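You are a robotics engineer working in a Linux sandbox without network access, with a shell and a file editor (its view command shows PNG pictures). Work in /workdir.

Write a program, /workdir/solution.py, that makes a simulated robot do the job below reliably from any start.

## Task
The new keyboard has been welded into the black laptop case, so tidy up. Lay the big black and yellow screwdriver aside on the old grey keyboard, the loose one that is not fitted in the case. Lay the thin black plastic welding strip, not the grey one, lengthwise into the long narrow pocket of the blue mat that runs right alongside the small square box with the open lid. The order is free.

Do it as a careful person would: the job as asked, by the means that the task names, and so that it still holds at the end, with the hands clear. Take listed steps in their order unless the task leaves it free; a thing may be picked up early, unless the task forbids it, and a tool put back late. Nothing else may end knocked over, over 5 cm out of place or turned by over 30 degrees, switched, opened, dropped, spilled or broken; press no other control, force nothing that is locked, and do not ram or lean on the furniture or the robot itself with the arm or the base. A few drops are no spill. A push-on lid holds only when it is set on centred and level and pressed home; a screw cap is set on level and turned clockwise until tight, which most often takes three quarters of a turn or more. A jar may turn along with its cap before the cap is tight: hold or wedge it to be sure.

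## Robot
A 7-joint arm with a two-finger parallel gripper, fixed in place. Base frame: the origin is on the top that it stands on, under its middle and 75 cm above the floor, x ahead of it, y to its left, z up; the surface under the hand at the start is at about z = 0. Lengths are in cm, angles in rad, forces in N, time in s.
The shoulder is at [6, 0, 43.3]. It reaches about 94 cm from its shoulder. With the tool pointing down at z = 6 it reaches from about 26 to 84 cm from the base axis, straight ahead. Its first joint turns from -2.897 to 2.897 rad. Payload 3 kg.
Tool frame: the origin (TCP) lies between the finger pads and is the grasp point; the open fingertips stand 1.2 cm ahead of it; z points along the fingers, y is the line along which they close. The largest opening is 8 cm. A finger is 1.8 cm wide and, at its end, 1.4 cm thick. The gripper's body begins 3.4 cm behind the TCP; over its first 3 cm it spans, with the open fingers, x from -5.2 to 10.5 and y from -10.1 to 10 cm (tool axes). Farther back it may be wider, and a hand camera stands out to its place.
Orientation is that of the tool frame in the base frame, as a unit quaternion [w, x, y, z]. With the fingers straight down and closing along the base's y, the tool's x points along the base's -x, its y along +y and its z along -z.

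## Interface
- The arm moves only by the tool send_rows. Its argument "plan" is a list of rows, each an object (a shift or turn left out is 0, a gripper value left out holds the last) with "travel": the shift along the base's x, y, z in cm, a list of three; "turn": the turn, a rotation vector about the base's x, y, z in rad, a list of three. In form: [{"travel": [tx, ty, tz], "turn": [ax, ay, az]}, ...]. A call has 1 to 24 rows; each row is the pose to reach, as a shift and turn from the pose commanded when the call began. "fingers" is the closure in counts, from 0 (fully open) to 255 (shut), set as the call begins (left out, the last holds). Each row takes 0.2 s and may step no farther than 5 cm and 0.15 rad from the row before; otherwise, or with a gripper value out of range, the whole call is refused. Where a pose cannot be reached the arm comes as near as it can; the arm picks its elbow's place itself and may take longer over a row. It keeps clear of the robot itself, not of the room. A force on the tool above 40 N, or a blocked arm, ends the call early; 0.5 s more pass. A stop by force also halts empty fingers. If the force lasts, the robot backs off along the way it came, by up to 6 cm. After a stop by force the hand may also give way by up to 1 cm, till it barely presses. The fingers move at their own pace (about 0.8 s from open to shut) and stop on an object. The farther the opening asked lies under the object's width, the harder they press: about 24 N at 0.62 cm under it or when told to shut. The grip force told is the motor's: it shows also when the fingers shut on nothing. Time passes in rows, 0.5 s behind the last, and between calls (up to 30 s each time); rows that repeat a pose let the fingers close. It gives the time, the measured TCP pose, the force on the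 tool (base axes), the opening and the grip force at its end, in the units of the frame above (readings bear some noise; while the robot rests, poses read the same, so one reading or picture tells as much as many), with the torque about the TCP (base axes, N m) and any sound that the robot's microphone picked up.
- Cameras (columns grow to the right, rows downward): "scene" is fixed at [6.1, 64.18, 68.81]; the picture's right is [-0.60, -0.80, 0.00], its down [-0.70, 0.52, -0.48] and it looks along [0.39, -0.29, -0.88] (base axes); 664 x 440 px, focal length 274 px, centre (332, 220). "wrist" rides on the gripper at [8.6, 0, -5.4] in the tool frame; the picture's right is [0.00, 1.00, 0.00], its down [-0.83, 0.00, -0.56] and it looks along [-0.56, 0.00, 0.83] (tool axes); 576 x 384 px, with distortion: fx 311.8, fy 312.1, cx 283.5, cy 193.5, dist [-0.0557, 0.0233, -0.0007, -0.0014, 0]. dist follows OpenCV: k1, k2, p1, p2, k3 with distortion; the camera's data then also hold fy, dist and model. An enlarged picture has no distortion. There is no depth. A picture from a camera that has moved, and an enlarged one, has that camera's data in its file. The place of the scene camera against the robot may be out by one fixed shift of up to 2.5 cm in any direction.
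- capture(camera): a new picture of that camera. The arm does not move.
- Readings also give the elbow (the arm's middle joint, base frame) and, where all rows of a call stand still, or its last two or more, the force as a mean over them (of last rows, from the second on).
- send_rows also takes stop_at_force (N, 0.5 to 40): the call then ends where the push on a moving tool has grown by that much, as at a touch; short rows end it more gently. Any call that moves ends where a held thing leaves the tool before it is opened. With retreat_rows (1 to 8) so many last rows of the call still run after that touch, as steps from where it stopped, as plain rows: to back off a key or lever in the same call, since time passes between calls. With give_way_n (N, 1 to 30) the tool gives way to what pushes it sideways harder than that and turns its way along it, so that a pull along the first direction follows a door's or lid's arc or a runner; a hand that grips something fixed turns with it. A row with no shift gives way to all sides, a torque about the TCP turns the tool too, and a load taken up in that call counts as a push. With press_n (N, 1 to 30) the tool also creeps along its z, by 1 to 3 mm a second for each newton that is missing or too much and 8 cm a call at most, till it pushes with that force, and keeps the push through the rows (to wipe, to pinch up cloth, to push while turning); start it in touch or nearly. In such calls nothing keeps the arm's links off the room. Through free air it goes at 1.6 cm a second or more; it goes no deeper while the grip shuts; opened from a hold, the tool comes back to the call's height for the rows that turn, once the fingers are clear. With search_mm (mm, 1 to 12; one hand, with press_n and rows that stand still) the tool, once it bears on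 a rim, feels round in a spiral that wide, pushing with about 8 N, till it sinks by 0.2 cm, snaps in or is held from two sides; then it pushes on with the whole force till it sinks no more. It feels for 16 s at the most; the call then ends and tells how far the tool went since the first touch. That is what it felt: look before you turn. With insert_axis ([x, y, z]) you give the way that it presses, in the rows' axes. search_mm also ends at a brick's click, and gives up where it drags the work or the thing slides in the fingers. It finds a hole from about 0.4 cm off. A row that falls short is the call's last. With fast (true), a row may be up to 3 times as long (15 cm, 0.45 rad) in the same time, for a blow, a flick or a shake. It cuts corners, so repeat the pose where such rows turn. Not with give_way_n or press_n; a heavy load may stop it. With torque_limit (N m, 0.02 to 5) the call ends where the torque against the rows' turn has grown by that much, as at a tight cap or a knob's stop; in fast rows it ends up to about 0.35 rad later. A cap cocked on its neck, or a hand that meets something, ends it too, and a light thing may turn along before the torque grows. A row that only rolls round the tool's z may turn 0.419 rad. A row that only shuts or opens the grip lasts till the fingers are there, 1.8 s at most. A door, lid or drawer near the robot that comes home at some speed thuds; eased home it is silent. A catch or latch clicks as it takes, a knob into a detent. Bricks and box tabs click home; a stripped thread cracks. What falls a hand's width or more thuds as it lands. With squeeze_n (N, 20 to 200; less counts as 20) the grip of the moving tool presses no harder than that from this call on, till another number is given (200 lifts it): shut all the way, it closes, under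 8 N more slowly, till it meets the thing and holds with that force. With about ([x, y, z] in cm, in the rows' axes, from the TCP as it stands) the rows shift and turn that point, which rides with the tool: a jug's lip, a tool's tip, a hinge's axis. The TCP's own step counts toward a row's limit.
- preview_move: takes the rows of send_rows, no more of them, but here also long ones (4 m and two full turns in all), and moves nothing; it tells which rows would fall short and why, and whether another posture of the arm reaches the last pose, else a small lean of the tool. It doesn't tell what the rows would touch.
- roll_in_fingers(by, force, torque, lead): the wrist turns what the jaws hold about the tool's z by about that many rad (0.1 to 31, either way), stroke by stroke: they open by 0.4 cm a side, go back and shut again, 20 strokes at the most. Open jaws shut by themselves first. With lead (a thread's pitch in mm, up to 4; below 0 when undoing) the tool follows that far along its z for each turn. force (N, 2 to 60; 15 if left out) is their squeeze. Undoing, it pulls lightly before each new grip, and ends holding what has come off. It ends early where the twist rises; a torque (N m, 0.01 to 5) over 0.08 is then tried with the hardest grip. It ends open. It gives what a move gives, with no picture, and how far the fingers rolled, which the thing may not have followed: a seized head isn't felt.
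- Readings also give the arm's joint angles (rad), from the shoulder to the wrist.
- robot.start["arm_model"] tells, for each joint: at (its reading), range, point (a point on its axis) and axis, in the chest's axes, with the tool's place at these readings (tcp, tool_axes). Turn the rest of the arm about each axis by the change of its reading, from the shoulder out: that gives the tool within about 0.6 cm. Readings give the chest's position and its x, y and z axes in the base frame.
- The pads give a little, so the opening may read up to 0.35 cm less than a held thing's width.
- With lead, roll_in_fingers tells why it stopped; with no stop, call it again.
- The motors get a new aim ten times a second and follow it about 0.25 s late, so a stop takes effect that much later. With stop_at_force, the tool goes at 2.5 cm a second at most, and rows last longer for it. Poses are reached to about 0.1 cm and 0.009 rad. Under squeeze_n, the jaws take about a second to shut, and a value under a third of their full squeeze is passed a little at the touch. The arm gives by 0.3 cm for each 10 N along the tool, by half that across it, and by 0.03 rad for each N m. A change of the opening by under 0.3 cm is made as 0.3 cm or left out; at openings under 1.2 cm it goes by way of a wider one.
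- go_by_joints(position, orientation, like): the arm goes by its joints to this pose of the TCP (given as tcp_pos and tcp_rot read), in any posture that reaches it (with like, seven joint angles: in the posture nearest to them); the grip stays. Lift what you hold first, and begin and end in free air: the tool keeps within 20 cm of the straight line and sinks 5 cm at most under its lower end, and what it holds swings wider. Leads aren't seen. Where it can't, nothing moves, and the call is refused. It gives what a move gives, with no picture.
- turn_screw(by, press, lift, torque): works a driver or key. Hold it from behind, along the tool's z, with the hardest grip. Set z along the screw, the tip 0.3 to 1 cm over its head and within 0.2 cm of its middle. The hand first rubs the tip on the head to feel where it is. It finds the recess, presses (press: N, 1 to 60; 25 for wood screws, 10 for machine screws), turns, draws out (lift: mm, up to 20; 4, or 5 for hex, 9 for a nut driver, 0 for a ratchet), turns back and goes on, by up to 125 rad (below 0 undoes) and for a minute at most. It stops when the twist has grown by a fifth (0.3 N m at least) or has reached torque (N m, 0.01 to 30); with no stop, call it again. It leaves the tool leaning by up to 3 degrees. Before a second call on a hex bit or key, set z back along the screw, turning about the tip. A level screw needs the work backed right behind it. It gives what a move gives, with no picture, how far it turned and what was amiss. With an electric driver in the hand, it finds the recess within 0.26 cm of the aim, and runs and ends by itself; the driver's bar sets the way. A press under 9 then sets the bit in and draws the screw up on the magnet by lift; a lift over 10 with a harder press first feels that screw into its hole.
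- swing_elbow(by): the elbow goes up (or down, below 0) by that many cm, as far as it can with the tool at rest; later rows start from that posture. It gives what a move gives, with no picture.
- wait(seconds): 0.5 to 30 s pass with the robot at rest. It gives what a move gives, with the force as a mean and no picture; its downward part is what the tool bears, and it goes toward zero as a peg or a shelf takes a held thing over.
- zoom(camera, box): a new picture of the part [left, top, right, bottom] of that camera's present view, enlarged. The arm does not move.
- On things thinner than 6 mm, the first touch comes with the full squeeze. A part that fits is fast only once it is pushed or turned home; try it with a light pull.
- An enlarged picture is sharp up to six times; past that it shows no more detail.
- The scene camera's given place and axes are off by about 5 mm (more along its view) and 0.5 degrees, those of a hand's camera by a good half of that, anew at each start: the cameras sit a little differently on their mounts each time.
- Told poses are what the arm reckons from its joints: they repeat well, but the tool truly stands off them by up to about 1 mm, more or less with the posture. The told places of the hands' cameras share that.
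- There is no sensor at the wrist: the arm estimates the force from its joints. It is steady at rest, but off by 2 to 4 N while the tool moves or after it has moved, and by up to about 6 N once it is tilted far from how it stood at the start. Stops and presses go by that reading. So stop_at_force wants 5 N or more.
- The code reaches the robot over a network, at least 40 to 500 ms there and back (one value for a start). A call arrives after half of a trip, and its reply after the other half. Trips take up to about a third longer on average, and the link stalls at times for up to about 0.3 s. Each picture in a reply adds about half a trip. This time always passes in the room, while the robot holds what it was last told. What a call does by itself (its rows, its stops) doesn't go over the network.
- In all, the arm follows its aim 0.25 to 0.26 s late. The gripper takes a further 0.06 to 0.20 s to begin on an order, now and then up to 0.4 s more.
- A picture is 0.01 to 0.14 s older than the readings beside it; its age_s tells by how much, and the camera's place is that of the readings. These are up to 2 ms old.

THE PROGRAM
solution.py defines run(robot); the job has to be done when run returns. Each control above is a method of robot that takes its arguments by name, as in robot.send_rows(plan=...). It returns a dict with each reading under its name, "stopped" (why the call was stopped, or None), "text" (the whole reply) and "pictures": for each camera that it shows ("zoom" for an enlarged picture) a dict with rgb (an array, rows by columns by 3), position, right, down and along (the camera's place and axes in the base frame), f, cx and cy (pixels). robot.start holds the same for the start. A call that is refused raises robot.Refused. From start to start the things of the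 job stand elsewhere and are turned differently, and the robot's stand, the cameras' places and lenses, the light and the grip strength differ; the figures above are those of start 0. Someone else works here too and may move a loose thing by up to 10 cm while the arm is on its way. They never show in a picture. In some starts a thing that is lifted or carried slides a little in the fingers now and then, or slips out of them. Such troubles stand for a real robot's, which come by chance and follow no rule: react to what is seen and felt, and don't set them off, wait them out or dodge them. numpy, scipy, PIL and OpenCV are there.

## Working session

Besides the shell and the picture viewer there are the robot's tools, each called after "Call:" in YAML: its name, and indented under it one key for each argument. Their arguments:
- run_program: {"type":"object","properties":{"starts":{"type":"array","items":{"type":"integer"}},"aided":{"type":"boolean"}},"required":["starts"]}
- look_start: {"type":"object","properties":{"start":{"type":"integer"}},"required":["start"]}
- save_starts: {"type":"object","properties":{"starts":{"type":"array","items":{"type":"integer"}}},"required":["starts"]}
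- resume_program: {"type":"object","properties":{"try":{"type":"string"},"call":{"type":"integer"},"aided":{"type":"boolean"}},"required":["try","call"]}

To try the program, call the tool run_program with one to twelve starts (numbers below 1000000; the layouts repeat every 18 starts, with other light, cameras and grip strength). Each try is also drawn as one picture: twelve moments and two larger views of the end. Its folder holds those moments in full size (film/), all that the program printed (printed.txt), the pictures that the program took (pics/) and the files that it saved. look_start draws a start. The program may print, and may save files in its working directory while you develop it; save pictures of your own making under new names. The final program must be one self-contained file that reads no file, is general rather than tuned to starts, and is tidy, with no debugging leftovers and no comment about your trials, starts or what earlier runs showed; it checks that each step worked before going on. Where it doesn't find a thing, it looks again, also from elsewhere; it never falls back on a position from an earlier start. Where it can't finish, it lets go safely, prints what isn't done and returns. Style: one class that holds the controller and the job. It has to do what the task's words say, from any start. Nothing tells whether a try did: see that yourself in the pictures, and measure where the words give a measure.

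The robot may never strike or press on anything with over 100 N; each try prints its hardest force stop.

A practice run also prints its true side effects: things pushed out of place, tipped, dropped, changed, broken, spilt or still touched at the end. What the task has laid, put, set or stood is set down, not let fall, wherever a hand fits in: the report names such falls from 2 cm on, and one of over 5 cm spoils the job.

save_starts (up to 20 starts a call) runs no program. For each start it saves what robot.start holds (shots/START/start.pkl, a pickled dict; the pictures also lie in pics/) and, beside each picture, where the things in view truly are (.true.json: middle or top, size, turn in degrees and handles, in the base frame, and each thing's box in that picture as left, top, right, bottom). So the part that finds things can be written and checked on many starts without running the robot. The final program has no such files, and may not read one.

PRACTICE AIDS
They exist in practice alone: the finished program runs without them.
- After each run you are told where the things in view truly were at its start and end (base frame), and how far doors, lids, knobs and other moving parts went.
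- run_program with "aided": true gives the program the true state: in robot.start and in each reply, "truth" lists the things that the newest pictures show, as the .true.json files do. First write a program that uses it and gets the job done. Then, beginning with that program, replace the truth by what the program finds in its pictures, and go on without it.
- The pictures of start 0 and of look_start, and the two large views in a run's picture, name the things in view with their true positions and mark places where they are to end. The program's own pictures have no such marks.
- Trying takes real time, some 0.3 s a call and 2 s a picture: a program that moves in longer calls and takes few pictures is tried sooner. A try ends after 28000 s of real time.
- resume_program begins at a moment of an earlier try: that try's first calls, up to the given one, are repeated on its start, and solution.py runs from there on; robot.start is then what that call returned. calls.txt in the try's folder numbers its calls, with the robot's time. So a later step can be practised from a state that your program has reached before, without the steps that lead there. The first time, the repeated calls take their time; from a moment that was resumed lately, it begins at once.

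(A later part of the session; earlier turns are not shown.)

```bash
cd /workdir; ls; ls runs; cat runs/010_start2/log.txt | head -150; cat runs/010_start2/printed.txt
```

```text
__pycache__
build.sh
cal.py
cal0.npy
cal2.py
cal_1.npy
cal_10.npy
cal_2.npy
cal_3.npy
cal_4.npy
cal_5.npy
dev.py
e1.py
e2.py
e3.py
e4.py
e5.py
e6.py
final.py
lib.py
mk.sh
mont.py
off.py
pics
pk.py
runs
shots
solution.py
src
src_v0
start0
t.py
t1.py
t10.py
t11.py
t12.py
t2.py
t3.py
t4.py
t5.py
t6.py
t7.py
t8.py
t9.py
tab.py
vis.py
002_start1
003_start0
004_start0
005_start0
006_start0
007_start0
008_start1
008_start10
008_start2
008_start3
008_start4
008_start5
009_start1
009_start10
009_start2
009_start3
009_start4
009_start5
010_start2
[0] look 1 scene [25.78 34.37 31.61] 8.0 ('big flat ', [53.7, 9.0, 2.0], -115.0, 17) ('black pla', [37.8, 8.2, 0.7], 74.0, 0) ('old lapto', [43.5, 49.1, 0.3], -178.0, 0)
[0]    spot_mat [35.    1.    1.57]
[3] look 2 wrist [42.94  8.8  28.68] 8.0 ('big flat ', [53.7, 9.0, 2.0], -115.0, 17) ('black pla', [37.8, 8.2, 0.7], 74.0, 0) ('old lapto', [43.5, 49.1, 0.3], -178.0, 0)
      share 0.97[3]    calibrate [-0.03 -0.02  0.48 -0.  ]
[3] look 3 wrist [42.94  8.8  28.68] 8.0 ('big flat ', [53.7, 9.0, 2.0], -115.0, 17) ('black pla', [37.8, 8.2, 0.7], 74.0, 0) ('old lapto', [43.5, 49.1, 0.3], -178.0, 0)
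[3]    spot_mat [36.5   2.    1.57]
      share 1.00[3]    fit_pocket [36.77  2.34  1.57  0.03]
[3] look 4 scene [42.94  8.8  28.68] 8.0 ('big flat ', [53.7, 9.0, 2.0], -115.0, 17) ('black pla', [37.8, 8.2, 0.7], 74.0, 0) ('old lapto', [43.5, 49.1, 0.3], -178.0, 0)
[3]    spot_keyboard [42.9  49.7   0.05]
[7] look 5 wrist [41.29 47.76 28.01] 8.0 ('big flat ', [53.7, 9.0, 2.0], -115.0, 17) ('black pla', [37.8, 8.2, 0.7], 74.0, 0) ('old lapto', [43.5, 49.1, 0.3], -178.0, 0)
[7]    spot_keyboard [43.3  48.7   0.05]
[7]    spot_driver None
[7]    driver_is_laid False
[12] look 6 wrist [56.74 11.13 20.61] 8.0 ('big flat ', [53.7, 9.0, 2.0], -115.0, 17) ('black pla', [37.8, 8.2, 0.7], 74.0, 0) ('old lapto', [43.5, 49.1, 0.3], -178.0, 0)
[12]    spot_driver [53.96  9.15  1.15]
[19]    set_fingers 5.5
[22] look 7 wrist [55.76 13.3   7.44] 5.5 ('big flat ', [53.7, 9.0, 2.0], -115.0, 17) ('black pla', [37.8, 8.2, 0.7], 74.0, 0) ('old lapto', [43.5, 49.1, 0.3], -178.0, 0)
[22]    spot_driver [54.16  9.35  1.19]
[24] look 8 wrist [55.82 13.32  3.97] 5.5 ('big flat ', [53.7, 9.0, 2.0], -115.0, 17) ('black pla', [37.8, 8.2, 0.7], 74.0, 0) ('old lapto', [43.5, 49.1, 0.3], -178.0, 0)
[24]    spot_driver [54.36  9.75  1.17]
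[27] look 9 wrist [55.79 13.28  2.3 ] 5.5 ('big flat ', [53.7, 9.0, 2.0], -115.0, 17) ('black pla', [37.8, 8.2, 0.7], 74.0, 0) ('old lapto', [43.5, 49.1, 0.3], -178.0, 0)
[27]    spot_driver [54.76  9.75  1.22]
[31]    set_fingers 2.99
[38] look 10 wrist [47.79 48.96  3.95] 2.99 ('big flat ', [43.0, 48.8, 3.7], -178.0, 18) ('black pla', [37.8, 8.2, 0.7], 74.0, 0) ('old lapto', [43.5, 49.1, 0.3], -178.0, 0)
[38]    spot_driver None
[38]    track_keyboard [43.35 48.75  0.05]
[43]    touch [47.75 48.99  2.1 ] [0.0, -1.9, 2.8]
[43]    lower_to_touch (array([47.75, 48.99,  2.1 ]), (array([ 46.64, -11.04,  -1.53]), np.float64(0.8654369911809265)))
[46]    set_fingers 4.79
[46]    release (array([47.75, 48.99,  2.09]), (array([ 46.64, -11.04,  -1.53]), np.float64(0.8554369911809263)))
[49] look 11 wrist [41.95 46.97 27.9 ] 7.99 ('big flat ', [43.0, 48.5, 1.7], -180.0, 4) ('black pla', [37.8, 8.2, 0.7], 74.0, 0) ('old lapto', [43.5, 49.1, 0.3], -178.0, 0)
[49]    spot_keyboard [43.35 48.75  0.05]
[49]    spot_driver [43.35 48.55  0.  ]
[49]    driver_is_laid True
[54] look 12 wrist [40.79  6.4  13.68] 7.99 ('big flat ', [43.0, 48.5, 1.7], -180.0, 4) ('black pla', [37.8, 8.2, 0.7], 74.0, 0) ('old lapto', [43.5, 49.1, 0.3], -178.0, 0)
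      share 1.00[54]    fit_pocket [36.75  2.34  1.57 -0.03]
      share 0.91[54]    fit_strip [ 5.87 -1.1  -0.28  0.68 -0.  ]
[54]    strip_is_laid False
[54]    plan_strip_grip (np.float64(0.9000000000000039), np.float64(0.6), np.float64(0.19999999999999996))
[54]    plan_strip_grip (np.float64(0.9000000000000039), np.float64(0.6), np.float64(0.19999999999999996))
[61]    set_fingers 2.25
[66] look 13 wrist [38.11  9.04  2.68] 2.25 ('big flat ', [43.0, 48.5, 1.7], -180.0, 4) ('black pla', [37.8, 8.2, 0.7], 74.0, 0) ('old lapto', [43.5, 49.1, 0.3], -178.0, 0)
      share 0.95[66]    fit_pocket [36.88  2.33  1.57 -0.04]
      share 0.97[66]    fit_strip [ 5.84 -1.09 -0.28  0.7  -0.01]
[66]    plan_strip_grip (np.float64(1.0000000000000044), np.float64(0.6), np.float64(0.19999999999999996))
[67] look 14 wrist [38.26  9.16  2.34] 2.25 ('big flat ', [43.0, 48.5, 1.7], -180.0, 4) ('black pla', [37.8, 8.2, 0.7], 74.0, 0) ('old lapto', [43.5, 49.1, 0.3], -178.0, 0)
      share 0.94[67]    fit_pocket [36.9   2.35  1.57 -0.04]
      share 0.97[67]    fit_strip [ 5.85 -1.09 -0.28  0.71 -0.01]
[67]    plan_strip_grip (np.float64(1.0000000000000044), np.float64(0.6), np.float64(0.19999999999999996))
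[73]    set_fingers 1.66
[73]    pick_strip [-0.99  0.    0.    0.08  0.  ]
[78] look 15 wrist [37.2   3.33  2.45] 1.66 ('big flat ', [43.0, 48.5, 1.7], -180.0, 4) ('black pla', [37.2, 2.2, 1.5], 90.0, 4) ('old lapto', [43.5, 49.1, 0.3], -178.0, 0)
      share 0.95[78]    fit_pocket [36.87  2.39  1.57 -0.06]
      share 0.99[78]    fit_strip [-0.15 -0.51  0.    1.49  0.03]
[81] look 16 wrist [36.92  3.49  2.38] 1.66 ('big flat ', [43.0, 48.5, 1.7], -180.0, 4) ('black pla', [36.9, 2.3, 1.4], 90.0, 4) ('old lapto', [43.5, 49.1, 0.3], -178.0, 0)
      share 0.98[81]    fit_pocket [36.86  2.36  1.57 -0.05]
      share 0.98[81]    fit_strip [ 0.01 -0.19 -0.    1.41  0.03]
[84]    touch [36.95  3.45  2.02] [-0.6, -0.6, 2.9]
[87]    set_fingers 2.46
[87]    release (array([36.95,  3.45,  2.02]), (array([ 1.09, -0.09, -0.01]), np.float64(0.8712303445705364)))
[93] look 17 wrist [41.1   4.39 13.73] 8.0 ('big flat ', [43.0, 48.5, 1.7], -180.0, 4) ('black pla', [37.0, 2.3, 0.3], 90.0, 0) ('old lapto', [43.5, 49.1, 0.3], -178.0, 0)
      share 1.00[93]    fit_pocket [36.76  2.33  1.57 -0.04]
      share 1.00[93]    fit_strip [-0.01 -0.24 -0.    0.25  0.  ]
[93]    strip_is_laid True
[97] look 18 wrist [41.75 46.99 27.89] 8.0 ('big flat ', [43.0, 48.5, 1.7], -180.0, 4) ('black pla', [37.0, 2.3, 0.3], 90.0, 0) ('old lapto', [43.5, 49.1, 0.3], -178.0, 0)
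[97]    spot_keyboard [43.35 48.75  0.05]
[97]    spot_driver [43.35 48.55  0.02]
[97]    driver_is_laid True
Done: the screwdriver on the loose keyboard
Done: the black strip in the long pocket
Done: the screwdriver on the loose keyboard
Done: the black strip in the long pocket
```

```bash
cd /workdir; cat src/00_head.py src/10_const.py src/20_camera.py src/30_mat.py
```

```text
"""Tidy the bench: the big screwdriver goes onto the loose keyboard, the black strip into the mat's long pocket.

Lengths are in cm and angles in rad. A flat pose is (x, y, heading) in the base frame.
"""
import itertools
import math

import cv2
import numpy as np
from scipy import ndimage
from scipy.optimize import least_squares
from scipy.spatial.transform import Rotation


class TidyBench:
    """The controller and the job."""

    # The hand, in the tool frame; on the fingers, y is counted outward from a pad's face.
    CAMERA, CAMERA_TILT = np.array([8.6, 0.0, -5.4]), 0.597
    TIP, TIP_HALF_WIDTH, FINGER_DEPTH, OPEN = 1.2, 0.75, 1.45, 8.0
    FINGER_EDGES = (((0.88, 0.925, -0.55), (0.81, 0.96, 0.85)), ((0.88, 1.415, -0.55), (0.80, 1.465, 0.8)),
                    ((-0.875, 0.1, -0.6), (-0.875, 0.8, -0.6)), ((0.62, 0.15, 1.09), (0.62, 0.85, 1.09)))
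    FINGER_HULLS = (((-0.08, 1.1), (1.6, 1.1), (-0.08, -0.7), (1.6, -0.7)),
                    ((0.7, -0.5), (1.8, -0.5), (2.0, -3.4), (3.3, -3.4)))
    # The wrist's range of headings, from the direction in which the arm reaches out.
    WRIST_RANGE = (-1.95, 3.5)

    # The mat's frame starts in the middle of the long pocket: along the pocket, and across it toward the boxes.
    # A box is (along from, along to, across from, across to[, height]); the last part is the open lid.
    MAT_PARTS = ((-13.0, 32.1, -23.4, 6.6), (-10.85, 32.1, 6.05, 8.3), (-1.75, 2.25, 8.3, 14.8))
    MAT_AND_CASE = (-13.0, 31.5, -30.5, 7.5)
    MAT_RELIEF = ((-13.0, 32.1, -23.4, 8.3, 0.2), (-10.7, 27.5, -2.1, -1.6, 0.6), (-10.7, -10.1, -23.4, 1.6, 0.6),
                  (-5.9, -5.42, -1.6, 1.6, 0.6), (5.42, 5.9, -1.6, 1.6, 0.6), (12.4, 13.4, -0.3, 1.6, 0.6),
                  (13.2, 27.5, -1.6, -0.3, 0.6), (27.3, 32.1, -23.4, 8.3, 0.6), (-10.8, 12.05, 1.6, 8.3, 0.8),
                  (12.05, 27.3, 6.05, 8.3, 0.8), (-10.8, -1.8, 1.6, 8.3, 1.0), (-9.2, -7.8, 1.1, 1.6, 1.0),
                  (-5.1, -3.7, 1.1, 1.6, 1.0))
    # A rim runs from (along, across) to (along, across) at a height, with its hollow on the right.
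    MAT_RIMS = ((5.2, -1.6, -5.2, -1.6, 0.6), (-5.42, -1.4, -5.42, 1.0, 0.6), (-1.4, 1.6, 5.2, 1.6, 0.83),
                (5.42, 1.0, 5.42, -1.4, 0.6), (-6.1, -1.6, -9.9, -1.6, 0.6), (-10.12, -1.4, -10.12, 1.0, 0.6),
                (-5.92, 1.0, -5.92, -1.4, 0.6), (12.0, -1.6, 6.1, -1.6, 0.6), (5.9, -1.4, 5.9, 1.0, 0.6),
                (6.1, 1.6, 12.0, 1.6, 0.83), (1.85, 2.23, -1.45, 2.23, 0.83), (-1.45, 6.46, 1.85, 6.46, 0.83),
                (2.05, 6.2, 2.05, 2.45, 0.83), (11.3, 2.23, 2.8, 2.23, 0.83), (2.56, 2.45, 2.56, 6.5, 0.83),
                (2.8, 6.76, 11.3, 6.76, 0.83), (11.5, 6.5, 11.5, 2.45, 0.83))
    FLOOR, RIB, CLUTTER = 0.2, 0.6, 1.1

    # Half lengths and half widths.
    POCKET, STRIP, KEYBOARD = np.array([5.42, 1.6]), np.array([4.81, 0.85]), np.array([15.5, 5.8])
    STRIP_THICKNESS, KEYBOARD_TOP = 0.2, 0.5
    # The strip lies a little off the pocket's middle, clear of the lid's tab that juts over it.
    STRIP_GOAL, STRIP_OPENING = np.array([0.0, -0.25, 0.0]), 2.25

    # The screwdriver's parts, from its middle toward the butt.
    COLLAR, HANDLE, CAP, DRIVER_GRIP = (-0.2, 0.9), (1.0, 10.9), (11.0, 11.65), 4.5
    DRIVER_OPENING, DRIVER_GRIP_HEIGHT, CARRY_HEIGHT = 5.5, 2.25, 7.0

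    FINE = 0.15
    SWEEP = ((48, 0), (40, 28), (20, 46), (55, 45), (40, -25))
    ATTEMPTS = 7

    def __init__(self, robot):
        self.robot = robot
        self.reading = robot.start
        self.mount = np.zeros(4)
        self.calibrated = False
        self.opening_to_release = None
        self.mat = self.keyboard = self.keyboard_holes = self.driver = self.strip = self.clutter = None
        self.nudged_from = None

    # ------------------------------------------------------------------ geometry

    @staticmethod
    def wrap(angle, period=2 * math.pi):
        return (angle + period / 2) % period - period / 2

    @staticmethod
    def to_base(pose, points):
        """Points (along, across[, height]) of a thing at a flat pose, in the base frame."""
        out = np.array(points, float)
        c, s = math.cos(pose[2]), math.sin(pose[2])
        out[..., :2] = out[..., :2] @ np.array([[c, s], [-s, c]]) + pose[:2]
        return out

    @staticmethod
    def to_local(pose, points):
        out = np.array(points, float)
        c, s = math.cos(pose[2]), math.sin(pose[2])
        out[..., :2] = (out[..., :2] - pose[:2]) @ np.array([[c, -s], [s, c]])
        return out

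    @classmethod
    def compose(cls, pose, inner):
        """The flat pose of a thing whose pose is given relative to another's."""
        return np.append(cls.to_base(pose, inner[:2]), pose[2] + inner[2])

    @classmethod
    def relative(cls, pose, other):
        return np.append(cls.to_local(pose, other[:2]), cls.wrap(other[2] - pose[2]))

    @classmethod
    def inverse(cls, pose):
        return cls.relative(pose, np.zeros(3))

    @staticmethod
    def lattice(along, across, height=0.0):
        a, b = np.meshgrid(along, across, indexing="ij")
        return np.stack([a, b, np.full(a.shape, float(height))], -1)

    @staticmethod
    def edge_points(segments, spacing):
        """Evenly spaced points on line segments, and the direction of the line at each."""
        points, ways = [], []
        for a, b in np.array(segments, float):
            length = np.linalg.norm(b - a)
            count = max(2, round(length / spacing))
            points.append(a + np.outer((np.arange(count) + 0.5) / count, b - a))
            ways.append(np.tile((b - a) / length, (count, 1)))
        return np.concatenate(points), np.concatenate(ways)

    # ------------------------------------------------------------------ pictures

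    def make_view(self, picture, on_hand):
        """A picture with its camera, and the mask of its pixels that no finger covers."""
        u, _, v = np.linalg.svd(np.array([picture["right"], picture["down"], picture["along"]], float))
        view = {"rgb": np.asarray(picture["rgb"], np.float32), "at": np.array(picture["position"], float),
                "axes": u @ v, "focal": np.array([picture["f"], picture.get("fy", picture["f"])]),
                "centre": np.array([picture["cx"], picture["cy"]]),
                "lens": np.array(picture.get("dist", np.zeros(5)), float)}
        view["clear"] = np.pad(np.ones(np.subtract(view["rgb"].shape[:2], 4), np.uint8), 2)
        if on_hand:
            view = self.remount(view, self.mount)
            for part in self.FINGER_HULLS:
                for finger in self.on_fingers([(x, y, z) for x in (-1.0, 1.0) for y, z in part]):
                    outline = cv2.convexHull(self.project(view, finger).round().astype(np.int32))
                    cv2.fillConvexPoly(view["clear"], outline, 0)
        return view

    def on_fingers(self, points):
        """Where these points of a finger are now in the base frame, for each of the two fingers."""
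        spread = np.array(points) + (0, self.reading["width"] / 2, 0)
        return [self.tcp() + self.tool().apply(spread * (1, side, 1)) for side in (-1, 1)]

    def look(self, camera="wrist"):
        return self.make_view(self.robot.capture(camera=camera)["pictures"][camera], camera == "wrist")

    @staticmethod
    def remount(view, change):
        """The view with its camera shifted along its own axes and rolled about its line of sight."""
        roll = Rotation.from_rotvec([0, 0, -change[3]]).as_matrix()
        return {**view, "at": view["at"] + change[:3] @ view["axes"], "axes": roll @ view["axes"]}

    @staticmethod
    def project(view, points):
        """Pixels of base-frame points; those far outside the field of view land outside the picture."""
        d = (np.asarray(points, float) - view["at"]) @ view["axes"].T
        depth = np.maximum(d[..., 2], 1e-3)
        x, y = d[..., 0] / depth, d[..., 1] / depth
        k1, k2, p1, p2, _ = view["lens"]
        r2 = np.minimum(x * x + y * y, 4.0)
        gain = 1 + k1 * r2 + k2 * r2 * r2
        bent = np.stack([x * gain + 2 * p1 * x * y + p2 * (r2 + 2 * x * x),
                         y * gain + 2 * p2 * x * y + p1 * (r2 + 2 * y * y)], -1)
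        return np.where(d[..., 2:] > 1, bent * view["focal"] + view["centre"], -999.0)

    @staticmethod
    def sample(image, pixels):
        """The image's values at pixels given in an array of any shape; zero outside the picture."""
        grid = np.clip(pixels, -999, 9999).astype(np.float32).reshape(-1, 2)
        padded = np.pad(grid, ((0, -len(grid) % 512), (0, 0))).reshape(-1, 512, 2)
        values = cv2.remap(image.astype(np.float32, copy=False), padded, None, cv2.INTER_LINEAR)
        return values.reshape(-1, *image.shape[2:])[:len(grid)].reshape(pixels.shape[:-1] + image.shape[2:])

    def top_view(self, view, centre, half, step, height):
        """The picture seen straight from above on a level plane: colours, what is seen, and the cells' places."""
        ticks = np.arange(-half, half, step)
        places = self.lattice(centre[0] + ticks, centre[1] + ticks, height)
        pixels = self.project(view, places)
        return self.sample(view["rgb"], pixels), self.sample(view["clear"], pixels) > 0.99, places

    @staticmethod
    def blue(rgb):
        """How much each pixel has the mat's colour, from 0 to 1."""
        excess = rgb[..., 2] - rgb[..., 0]
        return np.clip((excess / (rgb[..., 2] + rgb[..., 0] + 12) - 0.16) / 0.16, 0, 1)

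    @staticmethod
    def best_placement(layers, angles, places, allowed=True, combine=np.add.reduce):
        """Slides and turns templates over their maps; gives the best allowed flat pose and its score.

        Each layer is a map and a template at the map's scale, with its origin in the middle."""
        best, best_score = np.zeros(3), -np.inf
        for angle in angles:
            scores = []
            for image, template in layers:
                middle = (template.shape[0] - 1) / 2
                turn = cv2.getRotationMatrix2D((middle, middle), math.degrees(angle), 1)
                turned = cv2.warpAffine(template.astype(np.float32), turn, template.shape)
                scores.append(cv2.filter2D(image.astype(np.float32), -1, turned, borderType=cv2.BORDER_CONSTANT))
            score = np.where(allowed, combine(scores), -np.inf)
            cell = np.unravel_index(np.argmax(score), score.shape)
            if score[cell] > best_score:
                best, best_score = np.array([*places[cell][:2], angle]), float(score[cell])
        return best, best_score

    @classmethod
    def template_grid(cls, half, step):
        """The cells of a square template, as points (along, across, 0)."""
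        ticks = np.arange(-round(half / step), round(half / step) + 1) * step
        return cls.lattice(ticks, ticks)

    @staticmethod
    def within(points, box, margin=0.0):
        """Which points lie in a box given as (along from, along to, across from, across to)."""
        along, across = points[..., 0], points[..., 1]
        return (along > box[0] - margin) & (along < box[1] + margin) & (across > box[2] - margin) & (across < box[3] + margin)

    @classmethod
    def within_half(cls, points, half, margin=0.0):
        return cls.within(points, (-half[0], half[0], -half[1], half[1]), margin)

    @staticmethod
    def mean_over(cells):
        """The template that takes the mean over these cells."""
        return cells / cells.sum()

    def edge_normals(self, view, points, ways):
        """Pixels of edge points, and the unit vectors toward the left of each edge's way as seen in the picture."""
        pixels = self.project(view, points)
        run = self.project(view, points + 0.05 * ways) - pixels
        return pixels, run[..., ::-1] * [1, -1] / (np.linalg.norm(run, axis=-1, keepdims=True) + 1e-9)

    def fit_edges(self, model, image, mask, guess, spread, reaches, least, signed=True):
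        """Fits a wire model to the image's edges; gives its parameters and the share of points that lie on one.

        model(parameters) gives a view, points and their ways. With signed, the image is brighter on the left of
        each way. spread says how far each parameter may plausibly be from the guess, reaches how many pixels to
        search in each round, and least how steep an edge has to be."""
        guess = fitted = np.array(guess, float)
        for reach in reaches:
            pixels, normals = self.edge_normals(*model(fitted))
            shifts = np.arange(-reach - 1, reach + 1.01, 0.25)
            lines = pixels[:, None] + shifts[:, None] * normals[:, None]
            slope = ndimage.gaussian_filter1d(self.sample(image, lines), 3.0, axis=1, order=1, mode="nearest") * 4
            slope = slope if signed else np.linalg.norm(slope, axis=2)
            nearby = slope * np.exp(-0.5 * (shifts / reach) ** 2) * (np.abs(shifts) <= reach)
            rows, peak = np.arange(len(pixels)), np.argmax(nearby, 1)
            for _ in range(3):
                uphill = np.sign(np.gradient(slope, axis=1)[rows, peak]).astype(int)
                peak = np.clip(peak + uphill * (slope[rows, np.clip(peak + uphill, 0, len(shifts) - 1)] > slope[rows, peak]),
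                               1, len(shifts) - 2)
            seen = self.sample(mask, lines).min(1) > 0.99
            use = seen & (slope[rows, peak] > least)
            if use.sum() < 12:
                return fitted, 0.0
            found = lines[rows, peak][use]

            def misses(parameters):
                view, points, _ = model(parameters)
                return np.sum((self.project(view, points[use]) - found) * normals[use], 1)

            def cost(parameters, soft=max(0.6, reach / 3), weight=math.sqrt(100 / use.sum())):
                return np.append(weight * soft * np.arctan(misses(parameters) / soft), (parameters - guess) / spread)

            fitted = least_squares(cost, fitted, x_scale=spread, max_nfev=15).x
        return fitted, np.sum(np.abs(misses(fitted)) < 1.2) / max(seen.sum(), 0.2 * len(seen))

    def calibrate(self, views):
        """Finds how the hand camera sits on its mount from where it sees the open fingers; the last view is fresh."""
        edges = np.reshape(self.on_fingers(np.reshape(self.FINGER_EDGES, (-1, 3))), (-1, 2, 3))
        points, ways = self.edge_points(edges, 0.08)
        images = np.concatenate([np.sqrt(view["rgb"]) for view in views], 2)
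        slopes = [ndimage.gaussian_gradient_magnitude(np.sqrt(view["rgb"].mean(2)), 1.2) for view in views]
        lasting = np.mean(np.minimum(slopes, 0.8), 0)
        ticks = np.arange(-0.9, 0.91, 0.05)
        shifts = np.stack(np.meshgrid(ticks, ticks, np.arange(-1.5, 1.51, 0.1)), -1).reshape(-1, 3)
        pixels = self.project(views[-1], points[None, ::2] - (shifts @ views[-1]["axes"])[:, None])
        guess = np.append(shifts[np.argmax(self.sample(lasting, pixels).mean(1))], 0.0)
        change, share = self.fit_edges(lambda c: (self.remount(views[-1], c), points, ways), images,
                                       np.ones(lasting.shape), guess, np.array([0.3, 0.3, 0.3, 0.01]),
                                       (4, 2.5, 2), 0.2, signed=False)
        if share > 0.7:
            self.mount, self.calibrated = change, True

    # ------------------------------------------------------------------ the mat

    def on_mat(self, points, margin=0.0):
        return np.any([self.within(points, part, margin) for part in self.MAT_PARTS], 0)

    def spot_mat(self, view, centre, half, step):
        """The rough pose of the mat, from its blue outline with the open lid, or None."""
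        rgb, seen, places = self.top_view(view, centre, half, step, self.RIB)
        blue = self.blue(rgb) * seen
        grid = self.template_grid(43, step)
        bare = self.on_mat(grid) & (grid[..., 1] > -4)
        weights = 1.0 * self.on_mat(grid) + bare + 6 * self.within(grid, self.MAT_PARTS[2])
        weights = weights - 3 * (self.on_mat(grid, 7) & ~self.on_mat(grid))
        pose, _ = self.best_placement([(blue, weights)], np.radians(np.arange(0, 360, 6)), places)
        pose, score = self.best_placement([(blue, weights)], pose[2] + np.radians(np.arange(-4, 5)), places)
        return pose if score * step ** 2 > 350 else None

    def fit_pocket(self, view, guess, slack):
        """The mat's pose (x, y, heading, lift) from the rims of its hollows, or None.

        A rim is lighter than the wall under it. slack is how far off the guess may be."""
        points, ways = self.edge_points([((a0, c0, z), (a1, c1, z)) for a0, c0, a1, c1, z in self.MAT_RIMS], 0.15)
        light = np.log(view["rgb"][..., 1:].mean(2) + 10)
        mask = view["clear"] * (cv2.GaussianBlur(self.blue(view["rgb"]), (0, 0), 1.0) > 0.8)

        def model(pose):
            return view, self.to_base(pose, points + (0, 0, pose[3])), self.to_base((0, 0, pose[2]), ways)

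        def evidence(pose):
            pixels, normals = self.edge_normals(*model(pose))
            sides = pixels + normals * np.array([1.5, -1.5])[:, None, None]
            outer, inner = self.sample(light, sides)
            return np.sum(np.clip(outer - inner, -0.2, 0.2) * (self.sample(mask, sides).min(0) > 0.99))

        pose = np.append(guess[:3], 0.0)
        for span, turn in ((slack, slack / 25), (slack / 4, slack / 100)):
            ticks = np.linspace(-span, span, 11)
            trials = [pose + (x, y, a, 0) for x in ticks for y in ticks for a in (-turn, 0, turn)]
            pose = max(trials, key=evidence)
        pose, share = self.fit_edges(model, light, mask, pose, np.array([0.2, 0.2, 0.02, 0.15]), (5, 3, 2), 0.02)
        return pose if share > 0.7 else None

    def see_mat(self, view, place):
        rough = self.spot_mat(view, place, 40, 0.5)
        return None if rough is None else self.fit_pocket(view, rough, 0.8)

    def look_on_mat(self):
        """A wrist view in the mat's frame, and whether the mat was where expected.

        The mat's pose is measured anew, since the arm's readings are off a little differently in each posture."""
        view = self.look()
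        mat = self.fit_pocket(view, self.mat, 0.6)
        if mat is not None:
            self.mat = mat
        turn = Rotation.from_euler("z", self.mat[2]).as_matrix()
        place = self.to_local(self.mat, view["at"]) - (0, 0, self.mat[3])
        return {**view, "at": place, "axes": view["axes"] @ turn}, mat is not None

    def map_clutter(self, view, strip):
        """Notes where broad things other than the strip stand on the mat, such as the laptop case."""
        rgb, seen, places = self.top_view(view, strip, 15, 0.1, self.FLOOR)
        other = seen & (self.blue(rgb) < 0.5) & self.on_mat(places) & ~self.within_half(self.to_local(strip, places), self.STRIP, 0.4)
        broad = cv2.morphologyEx(other.astype(np.uint8), cv2.MORPH_OPEN, cv2.getStructuringElement(cv2.MORPH_ELLIPSE, (13, 13)))
        self.clutter = cv2.morphologyEx(broad, cv2.MORPH_CLOSE, cv2.getStructuringElement(cv2.MORPH_ELLIPSE, (31, 31))), places[0, 0, :2]

    def ground(self, points):
        """The height of the mat, or of what stands on it, under points of the mat's frame."""
        heights = np.max([self.within(points, box) * box[4] for box in self.MAT_RELIEF], 0)
        if self.clutter is None:
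            return heights
        cells = (points[..., :2] - self.clutter[1]) / 0.1
        return np.where(self.sample(self.clutter[0], cells[..., ::-1]) > 0.5, self.CLUTTER, heights)

    def highest(self, pose, box, margin=0.0):
        """The highest ground under a box that lies at a flat pose."""
        along, across = (np.linspace(lo - margin, hi + margin, round((hi - lo) / 0.2) + 3) for lo, hi in (box[:2], box[2:]))
        return float(self.ground(self.to_base(pose, self.lattice(along, across))).max())
```

```bash
cd /workdir; cat src/40_strip.py src/50_driver.py src/60_motion.py
```

```text
    # ------------------------------------------------------------------ seeing the strip (in the mat's frame)

    def spot_strip(self, view, centre, half):
        """The strip's pose, or None: a bar of its size that is much darker than all four of its sides."""
        rgb, seen, places = self.top_view(view, centre, half, self.FINE, self.RIB)
        if not seen.any():
            return None
        light = np.log(rgb.max(2) + 12)
        light[~seen] = np.median(light[seen])
        grid = self.template_grid(6, self.FINE)
        inner, (length, width) = self.mean_over(self.within_half(grid, self.STRIP, -0.1)), self.STRIP
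        borders = [self.within(grid * (1, side, 1), (-length, length, width + 0.1, width + 0.55)) for side in (-1, 1)]
        borders += [self.within(grid * (end, 1, 1), (length + 0.1, length + 0.55, -width, width)) for end in (-1, 1)]
        layers = [(light, self.mean_over(border) - inner) for border in borders]
        for _ in range(3):
            rough, contrast = self.best_placement(layers, np.radians(np.arange(-88, 92, 4)), places, seen,
                                                  lambda s: (2 * np.minimum(s[0], s[1]) + (s[2] + s[3]) / 2) / 3)
            if contrast < 0.45:
                break
            strip = self.fit_strip(view, self.resting(rough), 0.35)
            if strip is not None:
                return strip
            seen &= np.linalg.norm(places[..., :2] - rough[:2], axis=2) > 3
        return None

    def resting(self, strip):
        """The strip's full pose (along, across, heading, height, slope) as it would rest on the ground there."""
        along = np.linspace(-1, 1, 65) * (self.STRIP[0] - 0.05)
        across = np.linspace(-1, 1, 9) * (self.STRIP[1] - 0.05)
        profile = self.ground(self.to_base(strip, self.lattice(along, across))).max(1)
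        slopes = np.linspace(-0.2, 0.2, 101)
        heights = np.max(profile - np.outer(slopes, along), 1)
        best = np.argmin(heights + 0.05 * np.abs(slopes))
        return np.array([*strip[:3], heights[best] + self.STRIP_THICKNESS / 2, slopes[best]])

    def fit_strip(self, view, guess, slack):
        """The strip's full pose from its rounded outline, or None. Its height is taken mainly from the guess."""
        bevel = self.STRIP_THICKNESS / 2
        length, width = self.STRIP - bevel
        sides = self.edge_points([[(s * a, s * width, 0) for a in (0.3 - length, length - 0.3)] for s in (-1, 1)], 0.2)
        ends = self.edge_points([[(s * length, s * c, 0) for c in (width - 0.2, 0.2 - width)] for s in (-1, 1)], 0.05)
        points, ways = map(np.concatenate, zip(sides, ends))
        outward = np.cross(self.to_local(guess, view["at"]) - points - (0, 0, guess[3]), ways)
        points += bevel * outward / np.linalg.norm(outward, axis=1, keepdims=True)

        def model(pose):
            raised = points * (1, pose[5], 1) + np.outer(pose[3] + pose[4] * points[:, 0], (0, 0, 1))
            return view, self.to_base(pose, raised), self.to_base((0, 0, pose[2]), ways)

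        red, _, blue = view["rgb"].transpose(2, 0, 1)
        image = 8 * np.maximum(blue - red, 0) / (blue + red + 8) + 0.25 * np.sqrt(blue)
        reach = max(3, slack * view["focal"][0] / np.linalg.norm(view["at"] - (*guess[:2], guess[3])))
        strip, share = self.fit_edges(model, image, view["clear"], np.append(guess, 1.0),
                                      np.array([0.3, 0.3, 0.05, 0.04, 0.01, 0.02]), (reach, reach, 4, 2.5), 0.15)
        return strip[:5] if share > 0.7 and abs(strip[5] - 1) < 0.12 else None

    # ------------------------------------------------------------------ the keyboard and the screwdriver

    def hole_map(self, view, centre, half, step):
        """Where the top view is darker than its close surroundings, what is seen of it, and the cells' places."""
        rgb, seen, places = self.top_view(view, centre, half, step, self.KEYBOARD_TOP)
        light = np.log(rgb.mean(2) + 10)
        disc = cv2.getStructuringElement(cv2.MORPH_ELLIPSE, (round(0.65 / step) * 2 + 1,) * 2)
        holes = np.clip((cv2.morphologyEx(light, cv2.MORPH_BLACKHAT, disc) - 0.06) / 0.16, 0, 1)
        grey = np.ptp(rgb, axis=2) < 0.25 * rgb.max(2) + 6
        seen &= ~self.within(self.to_local(self.mat, places), self.MAT_AND_CASE)
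        return holes * grey * seen, seen, places

    def spot_keyboard(self, view, centre, half, step, least):
        """The pose of the loose keyboard, a rectangle full of holes that is not on the mat, or None."""
        holes, seen, places = self.hole_map(view, centre, half, step)
        dense = np.clip(cv2.GaussianBlur(holes, (0, 0), 0.5 / step) / 0.12, 0, 1)
        grid = self.template_grid(19, step)
        inner = self.within_half(grid, self.KEYBOARD)
        layers = [((dense - 0.4) * seen, (inner - 1.0 * (self.within_half(grid, self.KEYBOARD, 2) & ~inner)) / inner.sum())]
        pose, _ = self.best_placement(layers, np.radians(np.arange(0, 180, 5)), places)
        pose, score = self.best_placement(layers, pose[2] + np.radians(np.arange(-3, 4)), places)
        return pose if score > least else None

    def hole_detail(self, view, centre):
        """A hole map that is fine enough to tell single holes apart, less its local mean."""
        holes, seen, places = self.hole_map(view, centre, 28, self.FINE)
        weight = cv2.GaussianBlur(1.0 * seen, (0, 0), 9) + 1e-6
        return (cv2.GaussianBlur(holes, (0, 0), 1) - cv2.GaussianBlur(holes, (0, 0), 9) / weight) * seen, seen, places

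    def keyboard_pattern(self, view, keyboard):
        """The keyboard's holes as a template."""
        detail, _, places = self.hole_detail(view, keyboard)
        grid = self.template_grid(18, self.FINE)
        cells = (self.to_base(keyboard, grid) - places[0, 0]) / self.FINE
        return self.sample(detail, cells[..., 1::-1]) * self.within_half(grid, self.KEYBOARD, 0.5)

    def track_keyboard(self, view, keyboard, pattern, driver, height):
        """The keyboard's pose from the part of it that shows past the held screwdriver, or None."""
        detail, seen, places = self.hole_detail(view, keyboard)
        rays = (places - view["at"]) * (height - view["at"][2]) / (self.KEYBOARD_TOP - view["at"][2])
        crossing = self.to_local(driver, view["at"] + rays)
        seen &= ~self.within(crossing, (-2.0, 17.0, -2.2, 2.2)) & ~self.within(crossing, (-12.0, 0.0, -0.6, 0.6))
        layers = [(detail * seen, pattern), (detail ** 2 * seen, pattern != 0), (seen, pattern ** 2)]
        near = np.linalg.norm(places[..., :2] - keyboard[:2], axis=2) < 13

        def likeness(s):
            return s[0] / np.sqrt(np.maximum(s[1] * s[2], 0) + 1e4)

        pose, _ = self.best_placement(layers, keyboard[2] + np.radians(np.arange(-30, 31, 2)), places, near, likeness)
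        pose, score = self.best_placement(layers, pose[2] + np.radians((-1, 0, 1)), places, near, likeness)
        return pose if score > 0.42 else None

    def spot_driver(self, view, centre, half, height=2.0):
        """The screwdriver's pose (heading toward its butt), or None: a black handle behind a yellow collar."""
        step = 0.2
        rgb, seen, places = self.top_view(view, centre, half, step, height)
        red, green, blue = rgb.transpose(2, 0, 1)
        yellow = seen * np.clip(((green - blue) / (green + blue + 10) - 0.2) / 0.15, 0, 1) * (red > green) * (red < 1.7 * green)
        light = np.log(rgb.max(2) + 10)
        light[~seen] = np.median(light[seen]) if seen.any() else 0
        black = np.clip((math.log(120) - light) / 0.4, 0, 1) * (np.ptp(rgb, axis=2) < 0.3 * rgb.max(2) + 6)
        grid = self.template_grid(13, step)

        def part(span, inner, outer):
            return self.mean_over(self.within(np.abs(grid * (0, 1, 0)) + grid * (1, 0, 0), (*span, inner, outer)))

        collar = part(self.COLLAR, -1, 0.9) - self.mean_over(self.within(grid, (-2.5, -1.0, -2.5, 2.5)))
        handle = part(self.HANDLE, -1, 1.2)
        layers = [(yellow, collar), (black, handle), (yellow, part(self.CAP, -1, 0.8)),
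                  (light, part(self.HANDLE, 1.9, 2.6) - handle)]

        def combine(s):
            return np.minimum(s[0] / 0.8, s[1]) + 0.3 * (s[0] + s[2] + np.clip(s[3], 0, 1.5))

        rough, _ = self.best_placement(layers, np.radians(np.arange(0, 360, 6)), places, seen, combine)
        near = seen & (np.linalg.norm(places[..., :2] - self.to_base(rough, (5.8, 0)), axis=2) < 8)
        both = [self.best_placement(layers, rough[2] + flip + np.radians(np.arange(-8, 9)), places, near, combine)
                for flip in (0, math.pi)]
        scores = [score + min(self.shaft_contrast(view, pose, height), 0.4) for pose, score in both]
        return both[np.argmax(scores)][0] if max(scores) > 1.25 else None

    def shaft_contrast(self, view, driver, height):
        """How clearly a thin unbroken line, light or dark, runs on from the collar."""
        light, contrasts = np.log(view["rgb"].mean(2) + 10), []
        for turn in np.radians(np.arange(-8, 9, 1.5)):
            band = self.to_base(driver + (0, 0, turn), self.lattice(np.arange(-7, -0.8, 0.15), np.arange(-0.8, 0.81, 0.08), height - 0.2))
            values = self.sample(light, self.project(view, band))
            steps = np.median(values[:, 3:] - values[:, :-3], 0)
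            contrasts.append(min(steps.max(), -steps.min()))
        return float(max(contrasts))

    # ------------------------------------------------------------------ motion

    def tcp(self):
        return np.array(self.reading["tcp_pos"], float)

    def tool(self):
        return Rotation.from_quat(np.roll(self.reading["tcp_rot"], -1))

    @staticmethod
    def orientation(heading, tilt):
        """Fingers down with the camera behind them as seen along the heading, then tilted to look farther down."""
        return Rotation.from_euler("ZY", [heading, tilt + math.pi])

    def hand(self):
        """The hand's flat pose."""
        closing = self.tool().apply([0, 1, 0])
        return np.append(self.tcp()[:2], math.atan2(-closing[0], closing[1]))

    def wrist_heading(self, pose):
        """A flat pose's heading as the wrist gets there, and by how much that is beyond the wrist's range."""
        middle = math.atan2(pose[1], pose[0]) + np.mean(self.WRIST_RANGE)
        turn, limit = self.wrap(pose[2] - middle), np.ptp(self.WRIST_RANGE) / 2
        return middle + np.clip(turn, -limit, limit), max(abs(turn) - limit, 0.0)

    def move(self, pose, height, tilt=0.0, step=4.0, **options):
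        """Takes the TCP straight to a flat pose and height; False if a touch that was asked for ended the move."""
        goal = np.array([*pose[:2], height, self.wrist_heading(pose)[0], tilt])
        for _ in range(6):
            tool, hand = self.tool(), self.hand()
            heading = self.wrist_heading(hand)[0]
            heading += self.wrap(hand[2] - heading)
            lean = (self.orientation(heading, 0).inv() * tool).as_rotvec()[1]
            start = np.array([*self.tcp(), heading, lean])
            count = math.ceil(max(np.linalg.norm((goal - start)[:3]) / step, np.linalg.norm((goal - start)[3:]) / 0.11, 1))
            stages = start + np.outer(np.arange(1, min(count, 24) + 1) / count, goal - start)
            rows = [{"travel": (stage - start)[:3].tolist(), "turn": (self.orientation(*stage[3:]) * tool.inv()).as_rotvec().tolist()}
                    for stage in stages]
            self.reading = self.robot.send_rows(plan=rows, **options)
            stopped = self.reading["stopped"]
            if stopped and "as much as was asked" not in stopped:
                raise RuntimeError(stopped)
            if stopped or count <= 24:
                break
        return not stopped

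    def move_exactly(self, pose, height, **options):
        """Moves, and takes up what is left of the way."""
        for _ in range(3):
            if not self.move(pose, height, **options):
                return False
            miss = self.relative(pose, self.hand())
            if np.linalg.norm([*miss[:2], self.tcp()[2] - height]) < 0.05 and abs(miss[2]) < 0.006:
                break
        if np.linalg.norm(self.tcp() - (*pose[:2], height)) > 0.5:
            raise RuntimeError("the hand cannot get there")
        return True

    def move_on_mat(self, pose, tips, **options):
        """Takes the hand to a pose in the mat's frame, with the fingertips at that height."""
        return self.move_exactly(self.compose(self.mat, pose), tips + self.TIP + self.mat[3], **options)

    def hand_on_mat(self):
        """The hand's pose in the mat's frame, and the height of its fingertips."""
        return self.relative(self.mat, self.hand()), self.tcp()[2] - self.TIP - self.mat[3]

    def rise(self, height, step=4.0):
        if self.tcp()[2] < height - 0.3:
            self.move(self.hand(), height, step=step)

    def set_fingers(self, opening, squeeze=200):
        """Opens or shuts the fingers, and gives the opening at which they come to rest."""
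        counts = round(255 * (1 - opening / self.OPEN))
        self.robot.send_rows(plan=[{"travel": [0, 0, 0]}], fingers=counts, squeeze_n=squeeze)
        self.reading = self.robot.wait(seconds=0.6)
        return self.reading["width"]

    def lower_to_touch(self, expected):
        """Goes down till the hand or its load bears on something; a touch above the expected height is tried again."""
        pose = self.hand()
        for _ in range(3):
            if self.move(pose, self.TIP, step=0.15, stop_at_force=5) or self.tcp()[2] < expected:
                return

    def release(self):
        opening, self.opening_to_release = self.opening_to_release, None
        self.set_fingers(opening)

    def let_go(self):
        """Sets down what the hand still holds and draws the hand back."""
        self.reading = self.robot.wait(seconds=0.5)
        if self.opening_to_release is not None:
            if self.reading["width"] > 1.0:
                self.lower_to_touch(3.0)
            self.release()
        self.rise(12)

    def look_from_above(self, place, height, heading=None):
        """Brings the open hand's camera over a place; toward the end of the reach it looks on at a slant."""
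        self.rise(12)
        if heading is None:
            heading = math.atan2(place[1], place[0])
        tilt = np.interp(math.hypot(*place[:2]), (55, 75), (self.CAMERA_TILT, 0.15))
        tool = self.orientation(heading, tilt)
        sight = tool.apply([-math.sin(self.CAMERA_TILT), 0, math.cos(self.CAMERA_TILT)])
        tcp = np.array([*place[:2], 0.0]) + sight * height / sight[2] - tool.apply(self.CAMERA)
        tcp[:2] *= np.clip(math.hypot(*tcp[:2]), 30, 70) / math.hypot(*tcp[:2])
        self.move((*tcp[:2], heading), min(tcp[2], 31), tilt, fingers=0)
        if self.reading["width"] < self.OPEN - 0.1:
            self.reading = self.robot.wait(seconds=0.8)
```

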